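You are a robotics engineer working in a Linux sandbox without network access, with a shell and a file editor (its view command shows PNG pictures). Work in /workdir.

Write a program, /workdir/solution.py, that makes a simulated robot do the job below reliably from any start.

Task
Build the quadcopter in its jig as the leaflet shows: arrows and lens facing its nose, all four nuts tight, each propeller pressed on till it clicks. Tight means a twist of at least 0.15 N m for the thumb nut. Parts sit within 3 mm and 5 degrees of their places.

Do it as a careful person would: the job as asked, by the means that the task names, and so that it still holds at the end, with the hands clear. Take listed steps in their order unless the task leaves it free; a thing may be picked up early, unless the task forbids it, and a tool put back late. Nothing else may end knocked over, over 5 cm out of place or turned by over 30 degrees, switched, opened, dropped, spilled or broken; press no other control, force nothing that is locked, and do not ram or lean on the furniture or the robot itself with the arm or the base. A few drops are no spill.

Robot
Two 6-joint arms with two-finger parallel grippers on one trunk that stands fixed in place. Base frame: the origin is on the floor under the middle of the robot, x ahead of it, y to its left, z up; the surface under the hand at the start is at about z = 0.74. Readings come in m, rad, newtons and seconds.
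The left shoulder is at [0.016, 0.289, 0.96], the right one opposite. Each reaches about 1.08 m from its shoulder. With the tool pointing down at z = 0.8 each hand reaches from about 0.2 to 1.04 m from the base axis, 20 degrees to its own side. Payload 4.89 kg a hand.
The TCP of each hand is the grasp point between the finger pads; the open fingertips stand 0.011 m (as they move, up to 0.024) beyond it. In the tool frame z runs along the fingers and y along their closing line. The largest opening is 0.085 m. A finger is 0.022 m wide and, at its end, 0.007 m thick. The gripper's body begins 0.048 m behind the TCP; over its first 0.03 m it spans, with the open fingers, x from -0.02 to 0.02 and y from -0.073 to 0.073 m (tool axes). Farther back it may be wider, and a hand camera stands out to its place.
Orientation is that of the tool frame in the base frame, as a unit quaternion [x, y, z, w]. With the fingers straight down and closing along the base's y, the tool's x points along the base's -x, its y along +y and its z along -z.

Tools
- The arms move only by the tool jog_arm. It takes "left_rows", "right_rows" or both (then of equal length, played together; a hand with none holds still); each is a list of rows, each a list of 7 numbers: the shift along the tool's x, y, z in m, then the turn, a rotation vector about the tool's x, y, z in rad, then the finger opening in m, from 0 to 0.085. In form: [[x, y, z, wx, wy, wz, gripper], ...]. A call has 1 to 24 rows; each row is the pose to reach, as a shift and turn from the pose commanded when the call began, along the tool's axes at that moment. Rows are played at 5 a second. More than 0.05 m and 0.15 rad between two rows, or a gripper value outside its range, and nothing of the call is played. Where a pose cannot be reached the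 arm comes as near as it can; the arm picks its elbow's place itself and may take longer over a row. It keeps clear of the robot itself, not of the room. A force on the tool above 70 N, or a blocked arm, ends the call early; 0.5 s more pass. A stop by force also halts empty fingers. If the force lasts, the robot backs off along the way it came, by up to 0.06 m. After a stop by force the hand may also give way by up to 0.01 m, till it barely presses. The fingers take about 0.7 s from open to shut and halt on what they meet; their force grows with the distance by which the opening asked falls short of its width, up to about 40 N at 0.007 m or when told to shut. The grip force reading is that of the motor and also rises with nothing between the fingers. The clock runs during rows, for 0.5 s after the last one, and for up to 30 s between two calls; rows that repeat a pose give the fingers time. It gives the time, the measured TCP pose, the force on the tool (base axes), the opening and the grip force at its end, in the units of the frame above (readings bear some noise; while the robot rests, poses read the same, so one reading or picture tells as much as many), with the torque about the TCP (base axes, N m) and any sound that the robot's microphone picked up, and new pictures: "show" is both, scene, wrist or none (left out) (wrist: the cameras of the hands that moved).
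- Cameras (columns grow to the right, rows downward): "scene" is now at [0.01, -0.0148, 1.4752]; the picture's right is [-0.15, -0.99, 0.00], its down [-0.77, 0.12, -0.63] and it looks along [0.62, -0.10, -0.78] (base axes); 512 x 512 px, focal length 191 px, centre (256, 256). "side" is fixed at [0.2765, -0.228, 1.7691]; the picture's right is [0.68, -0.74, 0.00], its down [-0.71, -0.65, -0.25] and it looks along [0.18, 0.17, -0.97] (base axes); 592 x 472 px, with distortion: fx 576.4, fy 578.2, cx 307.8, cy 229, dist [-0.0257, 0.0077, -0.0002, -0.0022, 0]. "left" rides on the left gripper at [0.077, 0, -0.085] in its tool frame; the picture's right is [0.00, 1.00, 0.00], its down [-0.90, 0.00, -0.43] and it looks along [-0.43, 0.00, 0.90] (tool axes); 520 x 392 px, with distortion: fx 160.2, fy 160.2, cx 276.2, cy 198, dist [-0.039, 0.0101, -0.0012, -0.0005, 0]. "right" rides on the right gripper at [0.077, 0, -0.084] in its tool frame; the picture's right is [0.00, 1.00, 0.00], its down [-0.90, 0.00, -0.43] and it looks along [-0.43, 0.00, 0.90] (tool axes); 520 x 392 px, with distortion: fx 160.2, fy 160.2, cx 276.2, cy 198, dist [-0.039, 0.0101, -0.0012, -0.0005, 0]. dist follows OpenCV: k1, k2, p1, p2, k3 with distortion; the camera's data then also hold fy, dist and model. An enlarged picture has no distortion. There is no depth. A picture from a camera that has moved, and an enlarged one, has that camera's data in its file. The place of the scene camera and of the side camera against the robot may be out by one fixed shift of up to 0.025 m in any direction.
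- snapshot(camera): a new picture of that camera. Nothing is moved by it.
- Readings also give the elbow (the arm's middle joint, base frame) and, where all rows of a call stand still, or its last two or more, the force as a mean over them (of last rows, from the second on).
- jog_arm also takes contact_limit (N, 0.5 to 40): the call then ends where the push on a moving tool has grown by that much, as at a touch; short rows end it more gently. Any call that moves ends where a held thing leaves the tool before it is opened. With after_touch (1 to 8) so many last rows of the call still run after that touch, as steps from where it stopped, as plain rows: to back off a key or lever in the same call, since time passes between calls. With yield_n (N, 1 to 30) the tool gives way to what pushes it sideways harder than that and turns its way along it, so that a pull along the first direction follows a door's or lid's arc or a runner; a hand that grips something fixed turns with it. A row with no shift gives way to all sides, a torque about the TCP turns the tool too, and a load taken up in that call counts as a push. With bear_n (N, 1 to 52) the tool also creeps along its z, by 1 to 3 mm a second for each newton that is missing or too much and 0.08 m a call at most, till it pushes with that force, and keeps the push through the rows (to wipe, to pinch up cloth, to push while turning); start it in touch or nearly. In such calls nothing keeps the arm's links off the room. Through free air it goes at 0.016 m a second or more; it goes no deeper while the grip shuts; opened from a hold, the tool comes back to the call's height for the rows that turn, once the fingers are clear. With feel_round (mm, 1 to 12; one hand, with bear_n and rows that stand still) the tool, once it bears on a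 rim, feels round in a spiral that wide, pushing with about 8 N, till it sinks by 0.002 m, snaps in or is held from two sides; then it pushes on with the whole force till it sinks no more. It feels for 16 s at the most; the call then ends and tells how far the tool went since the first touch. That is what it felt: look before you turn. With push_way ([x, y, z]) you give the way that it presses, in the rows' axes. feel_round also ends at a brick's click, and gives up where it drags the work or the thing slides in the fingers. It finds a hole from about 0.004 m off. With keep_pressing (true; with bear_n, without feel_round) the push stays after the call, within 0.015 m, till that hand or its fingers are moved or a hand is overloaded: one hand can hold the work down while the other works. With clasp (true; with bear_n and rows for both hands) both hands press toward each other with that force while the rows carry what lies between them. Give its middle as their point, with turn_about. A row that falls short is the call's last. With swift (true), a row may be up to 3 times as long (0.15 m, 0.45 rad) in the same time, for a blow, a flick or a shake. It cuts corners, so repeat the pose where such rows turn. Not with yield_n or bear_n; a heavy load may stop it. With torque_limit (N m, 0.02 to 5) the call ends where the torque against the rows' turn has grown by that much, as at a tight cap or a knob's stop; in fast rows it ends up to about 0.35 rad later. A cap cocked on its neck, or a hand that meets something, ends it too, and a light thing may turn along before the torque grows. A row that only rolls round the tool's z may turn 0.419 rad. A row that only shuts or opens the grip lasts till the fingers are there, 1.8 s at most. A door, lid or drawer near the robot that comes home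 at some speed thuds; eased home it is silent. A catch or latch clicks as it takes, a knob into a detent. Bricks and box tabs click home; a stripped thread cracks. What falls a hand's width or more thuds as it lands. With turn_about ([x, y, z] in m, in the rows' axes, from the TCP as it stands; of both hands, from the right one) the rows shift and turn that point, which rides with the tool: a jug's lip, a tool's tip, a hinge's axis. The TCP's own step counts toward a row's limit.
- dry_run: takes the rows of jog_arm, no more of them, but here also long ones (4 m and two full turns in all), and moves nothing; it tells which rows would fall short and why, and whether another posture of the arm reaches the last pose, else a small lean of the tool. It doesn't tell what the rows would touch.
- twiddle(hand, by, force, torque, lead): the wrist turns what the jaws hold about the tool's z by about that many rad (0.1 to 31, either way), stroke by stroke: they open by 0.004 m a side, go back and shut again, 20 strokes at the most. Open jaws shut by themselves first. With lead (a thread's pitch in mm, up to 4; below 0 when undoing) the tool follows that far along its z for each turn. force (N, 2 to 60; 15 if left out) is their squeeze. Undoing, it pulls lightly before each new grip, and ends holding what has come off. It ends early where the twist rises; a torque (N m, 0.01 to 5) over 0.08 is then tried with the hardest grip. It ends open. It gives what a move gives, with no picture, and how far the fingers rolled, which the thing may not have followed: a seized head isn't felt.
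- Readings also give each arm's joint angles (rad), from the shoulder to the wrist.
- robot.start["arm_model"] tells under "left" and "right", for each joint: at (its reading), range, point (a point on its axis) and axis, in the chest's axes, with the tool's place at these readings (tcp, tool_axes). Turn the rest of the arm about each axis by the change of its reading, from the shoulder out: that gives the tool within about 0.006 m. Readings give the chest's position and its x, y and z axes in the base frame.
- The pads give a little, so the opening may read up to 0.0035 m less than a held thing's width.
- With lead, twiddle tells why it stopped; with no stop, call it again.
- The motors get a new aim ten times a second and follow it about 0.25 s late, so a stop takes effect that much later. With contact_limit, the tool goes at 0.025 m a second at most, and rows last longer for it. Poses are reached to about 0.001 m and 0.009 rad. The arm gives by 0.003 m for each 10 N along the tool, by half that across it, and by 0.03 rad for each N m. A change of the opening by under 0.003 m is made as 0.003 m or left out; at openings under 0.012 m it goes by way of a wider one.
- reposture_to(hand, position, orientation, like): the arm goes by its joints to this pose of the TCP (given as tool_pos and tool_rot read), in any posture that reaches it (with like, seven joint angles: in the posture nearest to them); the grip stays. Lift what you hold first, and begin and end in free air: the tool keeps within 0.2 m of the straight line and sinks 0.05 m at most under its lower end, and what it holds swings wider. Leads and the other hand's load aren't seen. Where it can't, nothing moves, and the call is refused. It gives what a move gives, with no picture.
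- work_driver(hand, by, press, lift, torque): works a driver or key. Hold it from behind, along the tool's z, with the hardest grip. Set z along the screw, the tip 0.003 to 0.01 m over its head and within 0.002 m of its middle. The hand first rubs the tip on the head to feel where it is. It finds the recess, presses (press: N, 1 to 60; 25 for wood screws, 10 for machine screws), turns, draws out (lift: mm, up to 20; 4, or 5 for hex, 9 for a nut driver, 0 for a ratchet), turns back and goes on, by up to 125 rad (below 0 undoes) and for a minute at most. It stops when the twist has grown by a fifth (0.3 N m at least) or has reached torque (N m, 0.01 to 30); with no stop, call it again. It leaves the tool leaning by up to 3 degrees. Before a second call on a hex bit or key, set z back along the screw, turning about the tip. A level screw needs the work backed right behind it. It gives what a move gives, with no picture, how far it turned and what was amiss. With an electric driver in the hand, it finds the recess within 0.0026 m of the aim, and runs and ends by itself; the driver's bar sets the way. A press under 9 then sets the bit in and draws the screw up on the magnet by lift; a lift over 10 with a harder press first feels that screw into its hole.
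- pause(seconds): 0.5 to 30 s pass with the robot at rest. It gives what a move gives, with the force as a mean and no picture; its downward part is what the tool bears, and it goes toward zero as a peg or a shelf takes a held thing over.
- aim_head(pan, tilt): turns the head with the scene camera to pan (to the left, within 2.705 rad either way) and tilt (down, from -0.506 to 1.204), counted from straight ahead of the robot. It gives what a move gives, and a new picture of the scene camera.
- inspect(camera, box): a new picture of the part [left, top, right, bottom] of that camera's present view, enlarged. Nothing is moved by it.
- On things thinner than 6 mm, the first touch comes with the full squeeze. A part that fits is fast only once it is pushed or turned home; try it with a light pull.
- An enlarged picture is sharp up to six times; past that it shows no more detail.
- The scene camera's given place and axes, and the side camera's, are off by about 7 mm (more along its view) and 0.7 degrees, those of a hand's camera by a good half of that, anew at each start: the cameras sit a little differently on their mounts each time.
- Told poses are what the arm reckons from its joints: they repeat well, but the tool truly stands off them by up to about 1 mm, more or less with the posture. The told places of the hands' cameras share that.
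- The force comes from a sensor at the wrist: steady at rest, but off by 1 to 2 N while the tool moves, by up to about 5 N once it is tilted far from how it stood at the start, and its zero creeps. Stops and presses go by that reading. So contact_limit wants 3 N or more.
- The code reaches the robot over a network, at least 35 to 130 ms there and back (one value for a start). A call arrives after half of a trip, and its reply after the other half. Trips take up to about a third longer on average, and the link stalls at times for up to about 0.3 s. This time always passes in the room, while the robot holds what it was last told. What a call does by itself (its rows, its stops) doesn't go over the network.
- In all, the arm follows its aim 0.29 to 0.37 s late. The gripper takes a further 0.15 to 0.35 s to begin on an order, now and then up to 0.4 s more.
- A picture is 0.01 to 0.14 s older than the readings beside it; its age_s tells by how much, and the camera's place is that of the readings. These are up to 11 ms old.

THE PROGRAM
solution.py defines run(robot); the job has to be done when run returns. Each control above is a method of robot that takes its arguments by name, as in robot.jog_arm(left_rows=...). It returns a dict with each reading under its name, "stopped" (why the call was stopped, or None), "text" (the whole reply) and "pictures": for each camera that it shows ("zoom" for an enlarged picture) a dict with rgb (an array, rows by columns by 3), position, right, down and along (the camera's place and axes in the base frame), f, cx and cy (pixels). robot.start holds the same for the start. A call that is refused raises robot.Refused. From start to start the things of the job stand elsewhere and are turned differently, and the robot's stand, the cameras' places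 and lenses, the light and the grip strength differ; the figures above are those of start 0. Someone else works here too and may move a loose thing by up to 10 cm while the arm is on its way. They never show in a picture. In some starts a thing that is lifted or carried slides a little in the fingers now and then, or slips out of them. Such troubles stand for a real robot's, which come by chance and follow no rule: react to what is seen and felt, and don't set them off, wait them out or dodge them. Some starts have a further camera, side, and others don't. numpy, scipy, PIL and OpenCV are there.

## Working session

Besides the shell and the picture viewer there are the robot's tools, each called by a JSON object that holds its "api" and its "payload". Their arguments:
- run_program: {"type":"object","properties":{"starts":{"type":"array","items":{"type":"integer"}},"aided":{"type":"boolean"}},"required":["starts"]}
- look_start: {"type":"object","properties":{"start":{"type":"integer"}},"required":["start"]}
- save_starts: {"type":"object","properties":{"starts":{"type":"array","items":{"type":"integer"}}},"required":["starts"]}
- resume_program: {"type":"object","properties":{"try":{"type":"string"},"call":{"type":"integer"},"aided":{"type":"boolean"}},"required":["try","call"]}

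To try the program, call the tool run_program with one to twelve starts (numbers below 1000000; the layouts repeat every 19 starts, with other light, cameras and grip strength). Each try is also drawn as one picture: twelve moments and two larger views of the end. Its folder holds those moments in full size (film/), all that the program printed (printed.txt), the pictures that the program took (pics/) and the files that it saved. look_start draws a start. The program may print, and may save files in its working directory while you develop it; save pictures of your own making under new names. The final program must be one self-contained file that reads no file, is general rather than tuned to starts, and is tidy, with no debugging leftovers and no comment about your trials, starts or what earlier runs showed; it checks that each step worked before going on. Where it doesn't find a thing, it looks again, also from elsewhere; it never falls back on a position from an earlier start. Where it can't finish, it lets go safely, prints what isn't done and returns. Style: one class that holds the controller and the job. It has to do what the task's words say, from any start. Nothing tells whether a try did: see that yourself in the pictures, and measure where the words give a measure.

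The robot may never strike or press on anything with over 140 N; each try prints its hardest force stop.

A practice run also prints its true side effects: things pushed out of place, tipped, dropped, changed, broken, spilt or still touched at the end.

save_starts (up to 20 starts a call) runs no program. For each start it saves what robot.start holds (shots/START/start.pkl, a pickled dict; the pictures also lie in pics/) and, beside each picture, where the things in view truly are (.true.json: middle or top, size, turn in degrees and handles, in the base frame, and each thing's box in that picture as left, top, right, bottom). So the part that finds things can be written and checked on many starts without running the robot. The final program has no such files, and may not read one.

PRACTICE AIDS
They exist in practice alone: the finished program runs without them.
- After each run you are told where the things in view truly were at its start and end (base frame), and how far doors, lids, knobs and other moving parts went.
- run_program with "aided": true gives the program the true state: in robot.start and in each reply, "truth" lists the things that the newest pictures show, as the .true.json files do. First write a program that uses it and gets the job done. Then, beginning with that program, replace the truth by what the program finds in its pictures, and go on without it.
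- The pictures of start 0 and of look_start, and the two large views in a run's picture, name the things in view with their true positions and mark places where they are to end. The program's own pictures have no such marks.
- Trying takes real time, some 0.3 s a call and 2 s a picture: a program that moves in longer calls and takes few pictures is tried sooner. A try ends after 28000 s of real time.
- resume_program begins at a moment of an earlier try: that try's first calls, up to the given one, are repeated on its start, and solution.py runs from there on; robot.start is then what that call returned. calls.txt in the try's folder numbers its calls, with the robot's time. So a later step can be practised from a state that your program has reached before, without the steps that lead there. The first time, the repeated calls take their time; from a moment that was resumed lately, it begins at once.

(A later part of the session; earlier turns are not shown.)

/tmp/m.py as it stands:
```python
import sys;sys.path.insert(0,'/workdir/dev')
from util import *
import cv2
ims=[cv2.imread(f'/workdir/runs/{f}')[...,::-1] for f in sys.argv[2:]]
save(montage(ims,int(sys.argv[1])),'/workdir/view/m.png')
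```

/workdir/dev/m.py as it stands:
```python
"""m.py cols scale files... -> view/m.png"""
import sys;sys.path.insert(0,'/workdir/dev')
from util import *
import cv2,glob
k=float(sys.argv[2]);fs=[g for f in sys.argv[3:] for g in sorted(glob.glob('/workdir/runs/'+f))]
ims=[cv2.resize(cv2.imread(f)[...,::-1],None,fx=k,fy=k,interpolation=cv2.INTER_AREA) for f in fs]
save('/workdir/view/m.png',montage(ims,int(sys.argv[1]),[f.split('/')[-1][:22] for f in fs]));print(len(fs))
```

```bash
cd /workdir
for s in 69 82 91 93; do echo "=== $s"; grep -n -B9 -A6 "SETBACK.*top plate is no" runs/014_start$s/log.txt | cut -c1-170 | grep -v "settle\|#"; grep "identify.*top plate" runs/014_start$s/log.txt | grep -v "no:" | cut -c1-150; done
```

```text
=== 69
201- 578.9 c415    gripped d [-0.4  0.8  0. ] [-0.  0.  0.] own c0.97 s0.61 F[0.5 0.7 0.1] w12.7 g21
202- 583.1 c418    inhand d [-0.2 -0.1  0.2] [-0.  -0.3  0. ] own c0.99 s0.64 
204- 591.6 c423    lowered to 4.3 (rest 6.0) F[-0.4 -0.7  3.1] w12.7 g20
205- 594.8 c426    examine OK sleeve [-27.4 27.6 6.0] tilt 0.0 yaw 0.2 c0.78 s0.57 l1.73 d [-0.4  0.6 -0. ]
206- 597.3 c428    TRACK l rear left sleeve       frame [-0.2 -0.0 0.0]  0.1 s0.28 0.1 (hole 0.1 motor 0.3 s0.32) -0.1 (hole -0.1 motor -0.3 s0.29) 0.1 (hole -0.2 motor -
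207- 597.3 c428  == top plate
208- 597.3 c428    chose right top plate [330.5 -208.7 -2.3] tilt 146.3 yaw -80.5 c0.54 s0.84 l1.37
209: 605.1 c432  !! SETBACK in relocate : the top plate is no longer where it was
210- 605.1 c432  RECOVER; last located top plate [346.8 -212.3 7.3] tilt 180.0 yaw -1.1 c0.33 s0.00 l0.06
211- 609.4 c436  == top plate
212- 609.4 c436    chose right top plate [97.1 -284.8 -11.7] tilt 0.1 yaw 90.1 c0.78 s0.35 l0.31
213- 612.1 c439    reloc 1 top plate [94.8 -280.0 -5.5] tilt 0.0 yaw 180.0 c1.06 s0.67 l2.00
214- 612.1 c441    plan cost 0.4 fit w18 open 27 tilt 0 head -0.00 tip [0.  0.  3.9] -> [-0.0 0.0 31.0] tilt 0.0 yaw 180.0 tilt 0 head 0.00
215- 614.4 c443    reloc 2 top plate [94.9 -279.9 -4.9] tilt 0.1 yaw 90.0 c1.01 s0.67 l1.84
  37.5 c22     identify [  77.6 -291.8   -5.5] top plate [97.1 -284.8 -11.7] tilt 0.1 yaw 90.1 c0.78 s0.35 l0.31
  49.2 c38     identify [ 301.9 -211.    -5.5] top plate [330.2 -210.2 -2.1] tilt 146.3 yaw -80.7 c0.54 s0.84 l1.37
=== 82
210- 596.6 c424    gripped d [-1.4  0.6  0. ] [ 0.   0.1 -0.3] own c0.98 s0.62 F[ 1.3  1.2 -0.6] w12.3 g21
211- 601.3 c427    inhand d [ 0.1 -0.6  0. ] [-0.   0.2  0.2] own c1.01 s0.68 
214- 608.0 c430    lowered to 4.2 (rest 6.0) F[ 1.1  1.2 -0.2] w12.0 g21
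215- 611.1 c433    examine OK sleeve [-27.6 26.8 6.0] tilt 0.0 yaw -16.1 c0.81 s0.58 l1.76 d [-0.6 -0.2 -0. ]
216- 613.7 c435    TRACK l rear left sleeve       frame [0.1 -0.4 0.0]  -0.1 s0.28 -0.1 (hole -0.4 motor -0.5 s0.30) 0.1 (hole 0.1 motor 0.3 s0.31) 0.1 (hole 0.3 motor 0.
217- 613.7 c435  == top plate
218- 613.7 c435    chose left top plate [-234.2 124.9 -15.6] tilt 180.0 yaw -90.0 c0.79 s0.55 l0.46
219: 616.8 c438  !! SETBACK in relocate : the top plate is no longer where it was
220- 616.8 c438  RECOVER; last located top plate [-252.0 131.9 41.8] tilt 79.9 yaw 68.6 c0.35 s0.36 l0.24
221- 620.1 c443    identify [-251.3   96.4   -5.4] no: top plate [-255.7 94.7 -12.9] tilt 180.0 yaw 86.9 c0.16 s0.23 l0.54
222- 620.1 c443  == top plate
223- 620.1 c443    chose right top plate [95.5 -281.5 -5.6] tilt 0.1 yaw 90.1 c0.73 s0.61 l0.40
224- 626.4 c447    reloc 1 top plate [95.1 -280.1 -5.5] tilt 0.1 yaw -0.0 c1.06 s0.73 l2.06
225- 626.4 c449    plan cost 0.4 fit w18 open 27 tilt 0 head -0.00 tip [0.  0.  3.9] -> [0.0 0.0 31.0] tilt 0.0 yaw -0.0 tilt 0 head -0.00
  37.8 c22     identify [  79.8 -290.7   -5.5] top plate [95.1 -280.7 -6.0] tilt 0.1 yaw 90.1 c0.73 s0.61 l0.40
 238.5 c172    identify [-207.9  207.6   -5.4] top plate [-219.5 191.8 8.0] tilt 180.0 yaw -90.0 c0.44 s0.74 l0.61
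 518.9 c363    identify [-220.   126.2   -5.4] top plate [-234.2 124.9 -15.6] tilt 180.0 yaw -90.0 c0.79 s0.55 l0.46
=== 91
324-1020.6 c623    lowered to 6.9 (rest 6.0) F[ 0.1 -0.4  2.5] w12.0 g19
325-1023.9 c626    examine OK sleeve [-26.4 26.0 6.0] tilt 0.0 yaw 1.8 c0.86 s0.53 l1.80 d [ 0.6 -1.   0. ]
326-1026.5 c628    TRACK l rear left sleeve       frame [-0.1 0.4 0.0]  -0.0 s0.26 2.5 (hole 0.7 motor 4.7 s0.33) -2.4 (hole 0.7 motor -3.1 s0.35) -0.3 (hole -0.5 motor -
327-1026.5 c628  == top plate
328-1026.5 c628    chose left top plate [-215.7 194.7 16.0] tilt 155.3 yaw -81.5 c0.57 s0.85 l1.42
329-1030.3 c631    reloc 1 top plate [-249.2 177.4 41.2] tilt 81.7 yaw 101.7 c0.47 s0.40 l0.56
330-1030.3 c633    identify [-294.6  129.8   -5.3] top plate [-285.9 132.8 6.5] tilt 180.0 yaw -73.6 c0.62 s0.35 l1.13
331-1030.3 c634    plan cost 16.5 MAT w72 open 81 tilt 36 head -2.42 tip [-0.9  0.  -0.4] -> [-15.5 -118.8 -6.3] tilt 11.1 yaw 112.8 tilt 40 head -1.18
332:1035.6 c637  !! SETBACK in relocate : the top plate is no longer where it was
333-1035.6 c637  RECOVER; last located top plate [-248.9 154.1 15.3] tilt 108.9 yaw 69.2 c0.25 s0.29 l0.07
334-1039.6 c641    identify [-225.5    8.4   -5.3] no: orange propeller [-223.3 1.1 -3.8] tilt 0.0 yaw 96.9 c0.28 s0.20 l0.09
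335-1039.6 c642    identify [-219.2  134.1   -5.3] no: orange propeller [-217.6 135.8 -4.7] tilt 0.0 yaw -95.9 c0.42 s0.12 l0.15
336-1039.6 c643    identify [-216.7  326.    -5.3] no: orange propeller [-223.0 329.3 21.6] tilt 134.3 yaw 98.2 c0.45 s0.22 l0.07
337-1039.6 c643  == top plate
338-1039.6 c643    chose right top plate [95.6 -281.1 -6.7] tilt 0.1 yaw -179.8 c0.67 s0.61 l0.14
  38.6 c22     identify [  78.9 -291.9   -5.5] top plate [96.1 -281.3 -6.8] tilt 0.1 yaw -179.9 c0.67 s0.61 l0.14
 207.5 c146    identify [-207.7  205.5   -5.3] top plate [-215.7 194.7 16.0] tilt 155.3 yaw -81.5 c0.57 s0.85 l1.42
1030.3 c633    identify [-294.6  129.8   -5.3] top plate [-285.9 132.8 6.5] tilt 180.0 yaw -73.6 c0.62 s0.35 l1.13
=== 93
230- 659.5 c454    gripped d [-0.4  0.2  0. ] [-0.  -0.7  0.2] own c1.02 s0.72 F[ 0.2 -1.  -0.1] w12.5 g23
231- 664.5 c457    inhand d [-0.1 -0.4 -0.2] [ 0.  -0.3 -0. ] own c0.98 s0.70 
233- 670.1 c459    lowered to 5.3 (rest 6.0) F[-1.4  0.3  5. ] w12.5 g23
234- 673.8 c462    examine OK sleeve [-26.9 28.0 6.0] tilt 0.1 yaw -30.5 c0.82 s0.64 l1.84 d [ 0.  1. -0.]
235- 676.2 c464    TRACK l rear left sleeve       frame [0.0 -0.1 0.0]  0.0 s0.30 -0.3 (hole -0.0 motor -0.5 s0.35) -0.2 (hole 0.1 motor -0.3 s0.34) 0.6 (hole 0.2 motor 1
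236- 676.2 c464  == top plate
237- 676.2 c464    chose left top plate [-203.0 192.3 21.8] tilt 146.7 yaw 95.7 c0.75 s0.84 l0.98
238: 679.5 c467  !! SETBACK in relocate : the top plate is no longer where it was
239- 679.5 c467  RECOVER; last located top plate [-234.8 155.7 14.9] tilt 72.5 yaw -23.5 c0.38 s0.21 l0.50
240- 681.4 c471    identify [-218.5  122.    -5.9] no: top plate [-224.2 111.7 8.6] tilt 179.9 yaw 0.1 c0.25 s0.53 l0.93
241- 681.4 c472    identify [-43.6 368.9  -5.9] no: thumb nut [-38.2 390.3 -29.8] tilt 0.1 yaw -0.3 c-0.03 s0.11 l0.04
242- 681.4 c473    identify [-24.2 391.6  -5.9] no: thumb nut [-15.9 404.5 -17.2] tilt 89.9 yaw 27.8 c-0.13 s0.06 l0.08
243- 681.4 c473  == top plate
244- 681.4 c473    chose right top plate [91.3 -280.4 -3.7] tilt 0.1 yaw -90.5 c0.60 s0.65 l0.51
  38.8 c22     identify [  79.8 -294.    -5.5] top plate [93.8 -278.9 -3.1] tilt 0.1 yaw -90.0 c0.60 s0.65 l0.51
 200.5 c154    identify [-205.4  197.8   -5.9] top plate [-203.0 192.3 21.8] tilt 146.7 yaw 95.7 c0.75 s0.84 l0.98
```

```bash
cd /workdir && python dev/m.py 4 0.7 '014_start69/s0038_id*' '014_start82/s0172_id*' '014_start82/s0363_id*' '014_start91/s0146_id*' '014_start91/s0633_id*' '014_start93/s0154_id*' '014_start69/s0022_id*' '014_start93/s0022_id*'; grep -h "identify" runs/01[234]_start*/log.txt | grep -v "no:" | grep "top plate" | cut -c13-150 | awk '{print}' | head -50
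```

```text
8
   identify [  78.8 -289.3   -5.5] top plate [94.9 -280.1 -4.9] tilt 0.0 yaw 0.1 c0.75 s0.60 l0.46
   identify [-208.2  203.9   -5.6] top plate [-205.1 194.5 20.7] tilt 148.5 yaw 14.9 c0.66 s0.87 l0.80
   identify [  95.1 -275.6   -5.5] top plate [94.8 -279.8 -4.8] tilt 0.0 yaw 90.0 c1.04 s0.65 l1.96
   identify [  78.9 -292.2   -5.5] top plate [98.5 -283.8 -9.6] tilt 0.1 yaw -0.0 c0.71 s0.47 l0.40
   identify [-207.4  202.6   -5.6] top plate [-219.3 188.2 8.0] tilt 180.0 yaw 0.1 c0.49 s0.67 l1.31
   identify [  99.  -267.5   -5.5] top plate [94.7 -280.1 -4.7] tilt 0.0 yaw 90.0 c1.05 s0.52 l1.84
   identify [  81.8 -290.7   -5.5] top plate [94.0 -279.2 -4.1] tilt 0.1 yaw -90.0 c0.78 s0.69 l0.32
   identify [  0.8 252.6  -5.6] top plate [-12.4 245.2 22.3] tilt 120.0 yaw -83.2 c0.55 s0.41 l0.17
   identify [  79.  -290.7   -5.5] top plate [96.2 -281.9 -8.1] tilt 0.2 yaw -0.0 c0.68 s0.66 l0.40
   identify [-212.6  215.8   -5.8] top plate [-227.3 207.2 5.6] tilt 179.9 yaw 178.6 c0.56 s0.45 l1.17
   identify [  82.5 -288.7   -5.5] top plate [94.1 -279.7 -4.6] tilt 0.1 yaw 90.1 c0.99 s0.62 l1.88
   identify [-207.7  211.9   -5.4] top plate [-217.9 196.8 8.8] tilt 179.9 yaw 179.9 c0.43 s0.84 l0.78
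   identify [  82.4 -287.3   -5.5] top plate [94.8 -280.1 -6.8] tilt 0.1 yaw 90.0 c0.87 s0.63 l1.77
   identify [  77.6 -291.8   -5.5] top plate [97.1 -284.8 -11.7] tilt 0.1 yaw 90.1 c0.78 s0.35 l0.31
   identify [ 301.9 -211.    -5.5] top plate [330.2 -210.2 -2.1] tilt 146.3 yaw -80.7 c0.54 s0.84 l1.37
   identify [  94.9 -275.5   -5.5] top plate [94.8 -279.6 -4.8] tilt 0.1 yaw 0.0 c0.98 s0.73 l1.98
   identify [  79.6 -289.5   -5.5] top plate [93.7 -278.9 -4.0] tilt 0.0 yaw 0.1 c0.75 s0.60 l0.44
   identify [ 53.5 256.4  -5.5] top plate [36.8 236.8 23.9] tilt 132.0 yaw 89.9 c0.42 s0.42 l0.27
   identify [-208.   201.8   -5.5] top plate [-220.6 187.1 7.0] tilt 180.0 yaw -90.0 c0.48 s0.74 l1.37
   identify [  76.  -293.2   -5.5] top plate [93.7 -279.6 -4.1] tilt 0.1 yaw 90.1 c0.48 s0.67 l0.12
   identify [  0.6 254.2  -5.3] top plate [-19.8 234.5 37.0] tilt 120.6 yaw 52.4 c0.45 s0.48 l0.40
   identify [  79.8 -290.7   -5.5] top plate [95.1 -280.7 -6.0] tilt 0.1 yaw 90.1 c0.73 s0.61 l0.40
   identify [-207.9  207.6   -5.4] top plate [-219.5 191.8 8.0] tilt 180.0 yaw -90.0 c0.44 s0.74 l0.61
   identify [-220.   126.2   -5.4] top plate [-234.2 124.9 -15.6] tilt 180.0 yaw -90.0 c0.79 s0.55 l0.46
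   identify [  94.9 -275.5   -5.5] top plate [94.7 -279.8 -4.7] tilt 0.0 yaw 90.0 c1.06 s0.62 l1.94
   identify [  0.3 254.7  -5.5] top plate [-18.1 238.9 36.0] tilt 120.5 yaw 98.3 c0.56 s0.56 l0.56
   identify [-208.8  213.5   -5.5] top plate [-218.7 198.5 8.2] tilt 180.0 yaw -90.0 c0.43 s0.71 l0.78
   identify [  79.8 -291.9   -5.5] top plate [100.2 -285.9 -13.0] tilt 0.0 yaw 0.1 c0.60 s0.47 l0.15
   identify [  95.1 -275.4   -5.5] top plate [94.7 -279.6 -4.2] tilt 0.0 yaw -180.0 c1.03 s0.56 l1.86
   identify [-209.4  217.7   -5.2] top plate [-219.4 208.5 8.7] tilt 180.0 yaw 90.0 c0.47 s0.68 l0.72
   identify [  96.4 -273.6   -5.5] top plate [95.6 -278.7 -4.4] tilt 0.0 yaw -0.0 c1.02 s0.59 l1.88
   identify [-206.   203.6   -4.6] top plate [-205.1 197.6 20.0] tilt 148.0 yaw -170.7 c0.60 s0.89 l0.79
   identify [  78.9 -291.9   -5.5] top plate [96.1 -281.3 -6.8] tilt 0.1 yaw -179.9 c0.67 s0.61 l0.14
   identify [-207.7  205.5   -5.3] top plate [-215.7 194.7 16.0] tilt 155.3 yaw -81.5 c0.57 s0.85 l1.42
   identify [-294.6  129.8   -5.3] top plate [-285.9 132.8 6.5] tilt 180.0 yaw -73.6 c0.62 s0.35 l1.13
   identify [  79.6 -287.9   -5.5] top plate [92.5 -277.9 -3.1] tilt 0.1 yaw -89.8 c0.78 s0.55 l0.41
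   identify [  0.6 253.9  -6.1] top plate [-15.2 239.9 28.5] tilt 119.5 yaw -74.4 c0.52 s0.44 l0.17
   identify [  79.8 -294.    -5.5] top plate [93.8 -278.9 -3.1] tilt 0.1 yaw -90.0 c0.60 s0.65 l0.51
   identify [-205.4  197.8   -5.9] top plate [-203.0 192.3 21.8] tilt 146.7 yaw 95.7 c0.75 s0.84 l0.98
```

View /workdir/view/m.png

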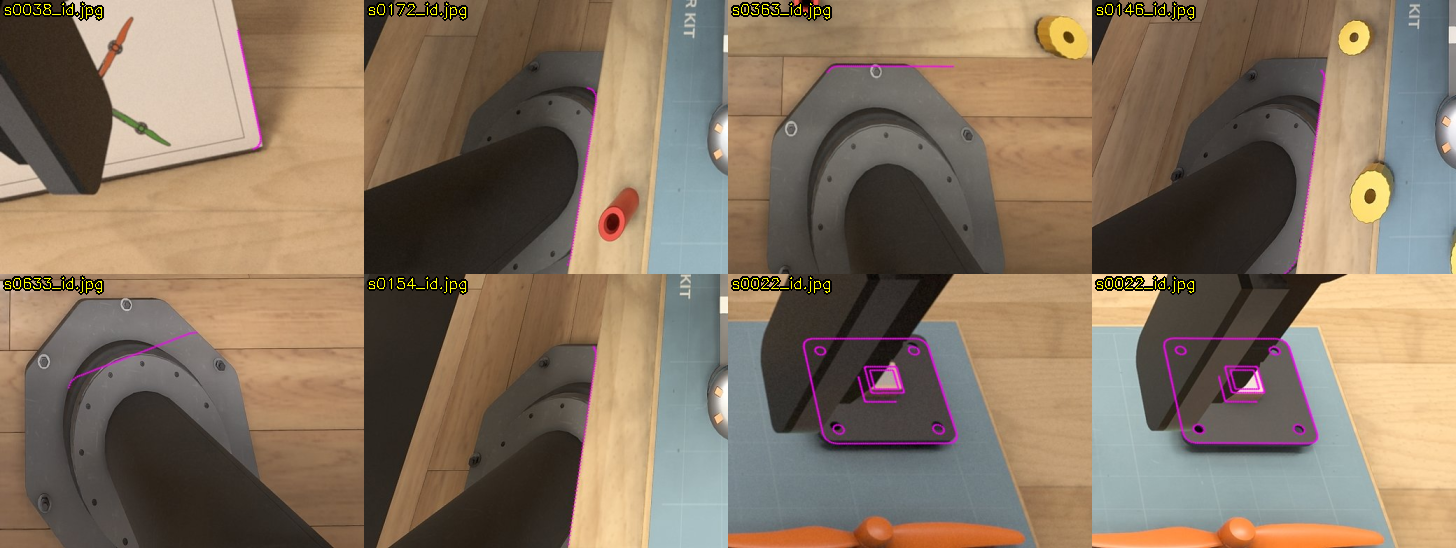

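```bash
cd /workdir && sed -n 95,321p src/a_geom.py
```

```text
    return Pose(p, turn(Z * yaw))


def pointing_down(p, yaw=0.0):
    return Pose(p, turn(Z * yaw) @ DOWN)


# ---------------------------------------------------------------- colours

MAT, WOOD, GREY, RED, ORANGE, YELLOW, LIME, GREEN, BLUE, WHITE, BLACK, PALE, KNOWN = range(13)
NEUTRAL = (GREY, PALE, WHITE, BLACK)
MAT_CHROMA = np.array([-0.16, 0.08])

# From glare to shade each colour follows a trail in the plane (log R/G, log B/G).
TRAILS = [(MAT, 0.05, [(-0.15, 0.08), (-0.24, 0.11)]),
          (WOOD, 0.06, [(0.17, -0.23), (0.31, -0.40)]),
          (GREY, 0.05, [(0.02, 0.0), (0.08, -0.05)]),
          (RED, 0.07, [(0.35, 0.05), (0.8, 0.0), (1.3, -0.2), (1.7, -0.3), (1.1, -0.5), (0.85, -0.38)]),
          (ORANGE, 0.06, [(0.48, -0.35), (0.68, -0.7), (0.8, -1.1), (0.9, -1.7)]),
          (YELLOW, 0.06, [(0.0, -0.25), (0.04, -0.55), (0.26, -1.0), (0.25, -1.7), (0.5, -1.3), (0.43, -0.85)]),
          (LIME, 0.07, [(-0.18, -0.45), (-0.45, -1.0), (-0.6, -1.7)]),
          (GREEN, 0.06, [(-0.13, -0.17), (-0.4, -0.29), (-1.2, -0.6)]),
          (BLUE, 0.06, [(-0.03, 0.27), (-0.3, 0.55), (-0.9, 0.9)])]

# How much a pixel's colour speaks for a paint. Unless named, pale grey counts as grey and any other colour as -1.
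PAINTS = {"red": {RED: 1, ORANGE: 0.3, BLACK: 0},
          "brass": {YELLOW: 1, WHITE: 0.8, ORANGE: 0, LIME: 0, GREEN: 0, BLACK: 0, GREY: -0.5},
          "yellow": {YELLOW: 1, WHITE: 0.3, GREY: -0.5},
          "green": {GREEN: 1, LIME: 0.7, YELLOW: 0.3, BLACK: 0.3, WHITE: -0.5},
          "blue": {BLUE: 1, YELLOW: 0.3, BLACK: 0.3, WHITE: -0.5},
          "lime": {LIME: 1, GREEN: 0.3, WHITE: 0},
          "orange": {ORANGE: 1, RED: 0.5, WHITE: 0, YELLOW: 0, WOOD: -0.2},
          "amber": {YELLOW: 3, ORANGE: 3, WOOD: 2},
          "cream": {WHITE: 3, WOOD: 2, ORANGE: 1, GREY: 0.5},
          "white": {WHITE: 2, GREY: 1.5},
          "grey": {GREY: 1, BLACK: 1, WHITE: 0.3},
          "steel": {GREY: 1, WHITE: 1, BLACK: 1, ORANGE: 1, WOOD: 0, RED: 0.5, MAT: -0.2},
          "lens": {GREY: 4, BLACK: 4, PALE: -0.5, MAT: -2, WOOD: -2, YELLOW: -3},
          "hole": {BLACK: 1.5, GREY: 0.5, MAT: 0.5, WOOD: 0.5, RED: 0.5, ORANGE: 0, YELLOW: 0, GREEN: 0, BLUE: 0},
          "leg": {BLUE: 0.5, BLACK: 0.3, GREY: 0, MAT: -0.2}}
EVIDENCE = {paint: np.array([{PALE: votes.get(GREY, -1), KNOWN: 0, **votes}.get(colour, -1) for colour in range(KNOWN + 1)],
                            np.float32) for paint, votes in PAINTS.items()}
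EVIDENCE_TABLE = np.array(list(EVIDENCE.values()))


def colour_table():
    grid = np.stack(np.meshgrid(*[np.arange(-200, 200) / 100] * 2, indexing="ij"), -1)
    distances = []
    for _, width, trail in TRAILS:
        gaps = []
        for a, b in itertools.pairwise(np.array(trail)):
            along = np.clip((grid - a) @ (b - a) / ((b - a) @ (b - a)), 0, 1)
            gaps.append(np.linalg.norm(grid - a - along[..., None] * (b - a), axis=-1))
        distances.append(np.min(gaps, 0) / width)
    return np.array([colour for colour, _, _ in TRAILS], np.uint8)[np.argmin(distances, 0)]


COLOUR_TABLE = colour_table()


def chroma(rgb):
    logs = np.log(cv2.GaussianBlur(np.asarray(rgb, np.float32), (0, 0), 1.0) + 6)
    return logs[..., ::2] - logs[..., 1:2]


def disc(radius):
    size = 2 * max(1, int(round(radius))) + 1
    return cv2.getStructuringElement(cv2.MORPH_ELLIPSE, (size, size))


def sample(image, pixels):
    pixels = pixels.astype(np.float32)
    return cv2.remap(image, pixels[..., 0], pixels[..., 1], cv2.INTER_LINEAR, borderMode=cv2.BORDER_REPLICATE)


# ---------------------------------------------------------------- solid models

def circle(radius, x=0.0, y=0.0, sides=24):
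    radius = radius * 2 / (1 + np.cos(np.pi / sides))
    return np.stack([x + radius * np.cos(around(sides)), y + radius * np.sin(around(sides))], 1)


def oblong(length, width, x=0.0, y=0.0, corner=0.0):
    points = []
    for k, (sx, sy) in enumerate([(1, 1), (-1, 1), (-1, -1), (1, -1)]):
        a = (k + np.linspace(0, 1, 4 if corner else 1)) * np.pi / 2
        points.append(np.stack([x + sx * (length / 2 - corner) + corner * np.cos(a),
                                y + sy * (width / 2 - corner) + corner * np.sin(a)], 1))
    return np.concatenate(points)


def mirrored(*half):
    """An outline that is symmetric about x, from its points (x, half width)."""
    return np.array([(x, -y) for x, y in half] + [(x, y) for x, y in half[::-1] if y], float)


def arrow(tail, neck, tip, shaft, head):
    return mirrored((tail, shaft / 2), (neck, shaft / 2), (neck, head / 2), (tip, 0))


class Solid:
    """A convex prism or frustum between two heights. With z0 == z1 it is a flat mark.

    edges names those that are fitted to pictures: t(op), s(ides), b(ottom).
    """

    def __init__(self, outline, z0, z1, paint, top=None, place=None, edges="tsb"):
        self.outline, self.place = outline, place or Pose()
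        self.low = self.place(np.c_[outline, np.full(len(outline), z0)] * MM)
        self.high = self.place(np.c_[outline if top is None else top, np.full(len(outline), z1)] * MM)
        self.axis = self.place.R[:, 2]
        self.paint, self.edges, self.flat = paint, edges, z0 == z1
        self.corners = self.high if self.flat else np.concatenate([self.low, self.high])
        if not self.flat:
            self.sides = unit(np.cross(np.roll(self.low, -1, 0) - self.low, self.high - self.low))
            self.normals = np.concatenate([self.sides, [self.axis, -self.axis]])
            self.levels = np.einsum("ij,ij->i", self.normals, np.concatenate([self.low, self.high[:1], self.low[:1]]))

    def segments(self):
        """Start, end and the normals of the two faces that meet, for each edge."""
        up = np.tile(self.axis, (len(self.high), 1))
        if self.flat:
            return [(self.high, np.roll(self.high, -1, 0), up, up)]
        rings = {"t": (self.high, np.roll(self.high, -1, 0), up, self.sides),
                 "b": (self.low, np.roll(self.low, -1, 0), -up, self.sides),
                 "s": (self.low, self.high, np.roll(self.sides, 1, 0), self.sides)}
        return [rings[key] for key in self.edges]

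    def triangles(self):
        low, high = self.low, self.high
        low2, high2 = np.roll(low, -1, 0), np.roll(high, -1, 0)
        floor, roof = (np.broadcast_to(ring.mean(0), ring.shape) for ring in (low, high))
        faces = [(roof, high, high2), (floor, low2, low), (low, low2, high), (high, low2, high2)]
        return np.concatenate([np.stack(face, 1) for face in faces])

    def covers(self, points):
        """Indices of the points that lie on this flat mark."""
        near = np.flatnonzero(np.abs((points - self.high[0]) @ self.axis) < 0.4 * MM)
        outline = self.outline.astype(np.float32)
        return [k for k, (x, y, _) in zip(near, self.place.inv()(points[near]) / MM)
                if cv2.pointPolygonTest(outline, (x, y), False) > 0]

    def hides(self, points, eye):
        """Which points have this solid between them and the eye."""
        start = points @ self.normals.T - self.levels + 0.08 * MM
        rate = (eye - points) @ self.normals.T
        rate = np.where(np.abs(rate) < 1e-9, 1e-9, rate)
        cut = -start / rate
        enter = np.maximum(np.where(rate < 0, cut, 0).max(1), 0)
        return enter < np.where(rate > 0, cut, 1).min(1)


class Model:
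    """A set of solids, with sample points along the edges that a picture may show."""

    def __init__(self, solids, spacing=1.0):
        self.solids = solids
        self.bodies = [s for s in solids if not s.flat]
        self.corners = np.concatenate([s.corners for s in solids])
        self.centre = (self.corners.min(0) + self.corners.max(0)) / 2
        self.radius = np.linalg.norm(self.corners - self.centre, axis=1).max()
        rows = []
        for solid in solids:
            for a, b, n1, n2 in solid.segments():
                counts = np.maximum(1, np.round(np.linalg.norm(b - a, axis=1) / (spacing * MM))).astype(int)
                edge = np.repeat(np.arange(len(a)), counts)
                along = np.concatenate([(np.arange(n) + 0.5) / n for n in counts])[:, None]
                sharp = (np.einsum("ij,ij->i", n1, n2) < 0.75) | solid.flat
                rows.append((a[edge] + along * (b - a)[edge], unit(b - a)[edge], n1[edge], n2[edge], sharp[edge]))
        self.points, self.tangents, self.n1, self.n2, self.sharp = (np.concatenate(c) for c in zip(*rows))

    def hidden(self, points, eye):
        covered = np.zeros(len(points), bool)
        for solid in self.bodies:
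            covered |= solid.hides(points, eye)
        return covered

    def visible(self, eye):
        """Indices of the edge samples seen from a point in the model's frame."""
        sight = unit(eye - self.points)
        a, b = np.einsum("ij,ij->i", sight, self.n1), np.einsum("ij,ij->i", sight, self.n2)
        seen = np.flatnonzero(np.where(self.sharp, np.maximum(a, b) > 0.1, a * b < 0))
        return seen[~self.hidden(self.points[seen], eye)]

    def scatter(self, count):
        """Evenly spread points of the surface, with normals, paints and the area that each stands for."""
        faces = [solid.triangles() for solid in self.bodies]
        paints = np.repeat([list(PAINTS).index(solid.paint) for solid in self.bodies], [len(f) for f in faces])
        a, b, c = np.concatenate(faces).transpose(1, 0, 2)
        normals = np.cross(b - a, c - a)
        total = np.cumsum(np.linalg.norm(normals, axis=1)) / 2
        k = np.arange(count)
        face = np.searchsorted(total, (k + 0.5) / count * total[-1])
        u, v = np.sqrt(k * 0.7548777 % 1)[:, None], (k * 0.5698403 % 1)[:, None]
        points = a[face] * (1 - u) + u * (b[face] * (1 - v) + c[face] * v)
        paints = paints[face]
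        for mark in self.solids:
            if mark.flat:
                paints[mark.covers(points)] = list(PAINTS).index(mark.paint)
        return points, unit(normals[face]), paints, total[-1] / count

    @cached_property
    def fine_points(self):
        return self.scatter(8000)

    @cached_property
    def skin(self):
        return Skin(self)


class Skin:
    """Painted points of a model's surface, and which of them show from each direction."""

    def __init__(self, model):
        points, normals, paints, self.area = model.scatter(900)
        k = np.arange(100) + 0.5
        rise = 1 - k / 50
        self.directions = np.c_[np.sqrt(1 - rise ** 2)[:, None] * np.c_[np.cos(2.4 * k), np.sin(2.4 * k)], rise]
        outside = points + 0.2 * MM * normals
        facing = self.directions @ normals.T > 0
        shows = ~np.array([model.hidden(outside, model.centre + d) for d in self.directions])
        keep = (shows & facing).sum(0) > 8
        self.shows = (shows | ~facing)[:, keep]
        self.points, self.normals = (points[keep] - model.centre).astype(np.float32), normals[keep].astype(np.float32)
        self.paints, self.paint = np.unique(paints[keep], return_inverse=True)
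```

```bash
cd /workdir && cat src/b_vision.py
```

```text
# ---------------------------------------------------------------- pictures

class View:
    """An undistorted picture with the pose of its camera (x right, y down, z along)."""

    def __init__(self, picture, mount=None, cast=(0, 0)):
        axes = np.stack([picture["right"], picture["down"], picture["along"]], 1)
        self.told = Pose(picture["position"], Rotation.from_matrix(axes).as_matrix())
        self.camera = self.told @ (mount or Pose())
        self.f = float(picture["f"])
        self.centre = np.array([picture["cx"], picture["cy"]], float) - 0.5
        self.rgb = np.asarray(picture["rgb"])
        self.size = np.array(self.rgb.shape[1::-1])
        self.tone = cv2.GaussianBlur(np.sqrt(self.rgb.astype(np.float32) / 255), (0, 0), 0.9)
        self.cast = np.asarray(cast)
        self.blockers = []
        self.behind_hand = np.zeros(self.size[::-1], bool)

    @cached_property
    def colours(self):
        tint = chroma(self.rgb) - self.cast
        cell = np.clip(tint * 100 + 200.5, 0, 399).astype(int)
        colours = COLOUR_TABLE[cell[..., 0], cell[..., 1]]
        light = 255 * self.tone ** 2
        red, green, blue = light.transpose(2, 0, 1)
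        shade = light.max(2) / np.median(light.max(2))
        colours[(colours == GREY) & (shade > 0.72)] = PALE
        colours[(colours == WOOD) & (shade < 0.45)] = BLACK
        colours[(colours == WOOD) & (red > 243) & (tint[..., 0] > 0.245)] = ORANGE
        colours[(green > 195) & (np.abs(red - green) < 14) & (blue > 0.76 * green)] = WHITE
        colours[light.max(2) < 32] = BLACK
        colours[self.behind_hand] = KNOWN
        return colours

    def pixels(self, points):
        local = (np.asarray(points) - self.camera.p) @ self.camera.R
        return self.f * local[..., :2] / np.maximum(local[..., 2:], 1e-3) + self.centre

    def rays(self, pixels):
        flat = (np.asarray(pixels, float) - self.centre) / self.f
        return unit(np.concatenate([flat, np.ones_like(flat[..., :1])], -1) @ self.camera.R.T)

    def on_level(self, pixels, height):
        rays = self.rays(pixels)
        return self.camera.p + rays * ((height - self.camera.p[2]) / rays[..., 2:])

    def scale(self, point):
        """Pixels to a metre at that point."""
        return self.f / max((point - self.camera.p) @ self.camera.R[:, 2], 0.05)

    def inside(self, pixels, margin=0):
        return np.all((pixels >= margin) & (pixels <= self.size - 1 - margin), -1)

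    def shows(self, point, radius):
        """Whether a disc round a point lies in the picture and clear of the hand."""
        pixels = self.pixels(point + np.c_[circle(radius, sides=8), np.zeros(8)])
        u, v = np.round(pixels).astype(int).T
        return bool(self.inside(pixels).all() and not self.behind_hand[v, u].any())

    def blocked(self, points):
        covered = np.zeros(len(points), bool)
        for model, pose in self.blockers:
            back = pose.inv()
            covered |= model.hidden(back(points), back(self.camera.p))
        return covered

    def silhouette(self, solids, pose, margin=0.0):
        mask = np.zeros(self.size[::-1], np.uint8)
        for solid in solids:
            corners = np.clip(self.pixels(pose(solid.corners)), -5000, 5000)
            cv2.fillConvexPoly(mask, cv2.convexHull(np.round(corners).astype(np.int32)), 1)
        if margin:
            mask = cv2.dilate(mask, disc(margin * self.scale(pose.p)))
        return mask > 0

    def ring(self, solids, pose, inner, outer):
        return self.silhouette(solids, pose, outer) & ~self.silhouette(solids, pose, inner)

    def explain(self, model, pose, margin=1.5 * MM):
        """Takes the pixels that show a known thing out of the search for others."""
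        if not self.inside(self.pixels(pose(model.centre)), -model.radius * self.scale(pose.p)):
            return
        for paint in {solid.paint for solid in model.solids}:
            mask = self.silhouette([s for s in model.solids if s.paint == paint], pose, margin)
            agrees = EVIDENCE[paint] > -1
            agrees[[MAT, WOOD]], agrees[[GREY, PALE, BLACK]] = False, True
            self.colours[mask & agrees[self.colours]] = KNOWN

    def block(self, model, pose):
        """Takes a thing that stands in front out of the picture."""
        self.blockers.append((model, pose))
        self.colours[self.silhouette(model.solids, pose, MM)] = KNOWN

    def blobs(self, colours, height):
        """Middle and area of each patch of these colours, taken to lie at that height."""
        scale = self.scale(self.on_level(self.size / 2, height))
        mask = cv2.morphologyEx(np.isin(self.colours, colours).astype(np.uint8), cv2.MORPH_OPEN, disc(MM * scale))
        _, _, stats, middles = cv2.connectedComponentsWithStats(cv2.morphologyEx(mask, cv2.MORPH_CLOSE, disc(MM * scale)))
        places = self.on_level(middles[1:], height)
        return [(p, area / self.scale(p) ** 2) for p, area in zip(places, stats[1:, cv2.CC_STAT_AREA])]


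# ---------------------------------------------------------------- fitting by colour

class ColourMatch:
    """Rates many poses of a model at once by the picture's colours under its surface."""

    def __init__(self, view, model):
        self.view, self.skin = view, model.skin
        maps = [cv2.GaussianBlur(EVIDENCE_TABLE[paint][view.colours], (0, 0), 1.5) for paint in self.skin.paints]
        self.maps = np.pad(maps, [(0, 0), (1, 1), (1, 1)])

    def __call__(self, centres, turns):
        """For each pose, the area that agrees less the area that does not, and the whole area shown."""
        skin, view = self.skin, self.view
        toward = unit(np.einsum("hji,hj->hi", turns, view.camera.p - centres)).astype(np.float32)
        weights = np.maximum(toward @ skin.normals.T, 0) * skin.shows[np.argmax(toward @ skin.directions.T, 1)]
        local = (view.camera.R.T @ turns).astype(np.float32) @ skin.points.T
        local += ((centres - view.camera.p) @ view.camera.R)[..., None].astype(np.float32)
        zoom = np.float32(view.f) / local[:, 2]
        u, v = (np.clip(local[:, k] * zoom + np.float32(view.centre[k] + 1.5), 0, view.size[k] + 1).astype(np.int32)
                for k in (0, 1))
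        return skin.area * (weights * self.maps[skin.paint, v, u]).sum(1), skin.area * weights.sum(1)


def search_poses(model, views, guess, turns, floor=None, axial=False):
    """Evolves poses round a guess of the model's middle. Returns the best distinct ones.

    With floor (a height) the model is kept resting on it, as one picture gives no depth.
    """
    matches = [ColourMatch(view, model) for view in views]
    random = np.random.default_rng(0)
    offsets = (model.corners - model.centre)[::3].T
    eye = views[0].camera.p
    depths = np.array([0.0] if floor is not None else [-0.014, -0.007, 0, 0.007, 0.014])
    centres = np.repeat(guess + depths[:, None] * unit(guess - eye), len(turns), 0)
    turns = np.tile(turns, (len(depths), 1, 1))
    reach = max(4 * MM, model.radius / 5)
    for keep, brood, share in [(40, 16, 1.0), (24, 24, 0.7), (12, 40, 0.45), (8, 48, 0.3), (6, 48, 0.18),
                               (5, 48, 0.1), (5, 48, 0.05), (4, 1, 0.0)]:
        if floor is not None:
            heights = floor - (turns[:, 2] @ offsets).min(1)
            centres = eye + (centres - eye) * ((heights - eye[2]) / (centres[:, 2] - eye[2]))[:, None]
        scores = sum(match(centres, turns)[0] for match in matches)
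        best = []
        while len(best) < keep and np.isfinite(scores.max()):
            best.append(np.argmax(scores))
            products = (turns * turns[best[-1]]).sum(1)
            scores[(products[:, 2] if axial else (products.sum(1) - 1) / 2) > 0.9] = -np.inf
        steps = share * random.normal(size=(len(best), brood, 6)) * random.integers(0, 2, (len(best), brood, 6))
        steps[:, 0] = 0
        steps = steps.reshape(-1, 6)
        centres = np.repeat(centres[best], brood, 0) + reach * steps[:, :3]
        turns = turn(0.25 * steps[:, 3:]) @ np.repeat(turns[best], brood, 0)
    return [Pose(centre - R @ model.centre, R) for centre, R in zip(centres, turns)]


def colour_fit(model, pose, views, cap=np.inf):
    """The share of the model's outline that has its colours, less that of its surroundings.

    Telling marks count several times over, but no more than cap.
    """
    points, normals, paints, _ = model.fine_points
    own = EVIDENCE[model.solids[0].paint] >= 1
    shares = []
    for view in views:
        eye = pose.inv()(view.camera.p)
        weights, pixels = normals @ unit(eye - model.centre), view.pixels(pose(points))
        seen = np.flatnonzero((weights > 0) & view.inside(pixels))
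        seen = seen[~model.hidden(points[seen] + 0.1 * MM * normals[seen], eye)]
        u, v = np.round(pixels[seen]).astype(int).T
        counts = weights[seen] * (view.colours[v, u] != KNOWN)
        votes = np.minimum(EVIDENCE_TABLE[paints[seen], view.colours[v, u]], cap)
        agreed = counts @ votes / max(counts.sum(), 0.6 * weights[seen].sum(), 1)
        ring = view.ring(model.bodies, pose, 1.5 * MM, 4 * MM)
        shares.append(agreed - own[view.colours[ring]].sum() / max(ring.sum(), 1))
    return float(np.mean(shares))


# ---------------------------------------------------------------- fitting by edges

class EdgeSearch:
    """The strength of the picture's edges across each visible edge sample of a model."""

    def __init__(self, view, model, pose, spread):
        index = model.visible(pose.inv()(view.camera.p))
        points = pose(model.points[index])
        keep = view.inside(view.pixels(points), 3) & ~view.blocked(points)
        index, self.points = index[keep], points[keep]
        self.count = len(index)
        if not self.count:
            return
        pixels = view.pixels(self.points)
        along = unit(view.pixels(self.points + 1e-4 * model.tangents[index] @ pose.R.T) - pixels)
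        across = along[:, ::-1] * [1, -1]
        self.gain = np.stack([np.einsum("ij,ij->i", view.pixels(self.points + 1e-5 * e) - pixels, across)
                              for e in (X, Y, Z)], 1) / 1e-5
        self.spread = max(spread * view.scale(pose.p), 0.8)
        half = int(np.ceil(2.5 * self.spread)) + 3
        steps = np.arange(-half, half + 1)
        line = pixels[:, None] + steps[None, :, None] * across[:, None]
        profile = sum(sample(view.tone, line + k * along[:, None]) for k in (-1.5, 0, 1.5)) / 3
        slope = np.linalg.norm(profile[:, 2:] - profile[:, :-2], axis=2)
        before, here, after = slope[:, :-2], slope[:, 1:-1], slope[:, 2:]
        bulge = np.maximum(2 * here - before - after, 1e-6)
        self.offsets = steps[2:-2] + np.clip((after - before) / (2 * bulge), -0.5, 0.5)
        noise = max(0.012, 1.5 * float(np.median(slope)))
        self.peaks = np.where((here >= before) & (here > after), here ** 2 / (here ** 2 + (2 * noise) ** 2), 0)
        self.pull = self.peaks * np.sqrt(here)

    def match(self, expected):
        """The likeliest edge near each expected offset: its offset and its weight."""
        near = np.exp(-0.5 * ((self.offsets - expected[:, None]) / self.spread) ** 2)
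        best = np.arange(self.count), np.argmax(self.pull * near, 1)
        return self.offsets[best], self.peaks[best] * near[best]

    def jacobian(self, origin):
        return np.c_[self.gain, np.cross(self.points - origin, self.gain)]


def solve_edges(terms, stiffness, away):
    """The step that lays (search, jacobian) pairs on their edges, and the share of edges met."""
    step = np.zeros(len(away))
    for _ in range(4):
        A, b, met = stiffness.copy(), -stiffness @ away, 0.0
        for search, J in terms:
            offset, weight = search.match(J @ step)
            A += J.T @ (J * weight[:, None]) / 4
            b += J.T @ (offset * weight) / 4
            met += weight.sum()
        step = np.linalg.solve(A, b)
    return step, met / max(1, sum(search.count for search, _ in terms))


def leeway(shift, twist, axes=np.eye(3), pivot=np.zeros(3)):
    """The stiffness of a prior pose, from its leeway along and about three axes through a pivot."""
    moves = np.block([[axes.T, axes.T @ np.cross(pivot, np.eye(3))], [np.zeros((3, 3)), axes.T]])
    return moves.T @ np.diag(1 / np.r_[np.ones(3) * shift, np.ones(3) * twist] ** 2) @ moves


def fit_edges(model, prior, views, spreads, stiffness, start=None):
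    """Slides a model onto the pictures' edges, looking ever less far (mm) for them."""
    pose, support = start or prior, 0.0
    for spread in spreads:
        searches = [EdgeSearch(view, model, pose, spread * MM) for view in views]
        step, support = solve_edges([(s, s.jacobian(pose.p)) for s in searches if s.count],
                                    stiffness, prior.step_to(pose))
        pose = pose.nudged(step)
    return pose, support


def fit_mount(model, pose, views):
    """Finds how a hand camera sits on its mount from pictures of one level thing."""
    mount, support = Pose(), 0.0
    stiffness = np.diag(1 / np.array([0.01] * 3 + [0.002, 0.002, 0.05] + [0.004] * 3 + [0.008] * 3) ** 2)
    for spread in (6, 5, 4, 3, 2, 1.5, 1, 0.6, 0.4, 0.3, 0.2):
        terms = []
        for view in views:
            view.camera = view.told @ mount
            search = EdgeSearch(view, model, pose, spread * MM)
            if search.count:
                moved = -search.jacobian(view.camera.p)
                terms.append((search, np.c_[search.jacobian(pose.p), moved[:, :3] @ view.told.R,
                                            moved[:, 3:] @ view.told.R]))
        away = np.r_[0, 0, 0, np.cross(Z, pose.R[:, 2]), Pose().step_to(mount)]
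        step, support = solve_edges(terms, stiffness, away)
        pose, mount = pose.nudged(step[:6]), mount.nudged(step[6:])
    return mount, pose, support
```

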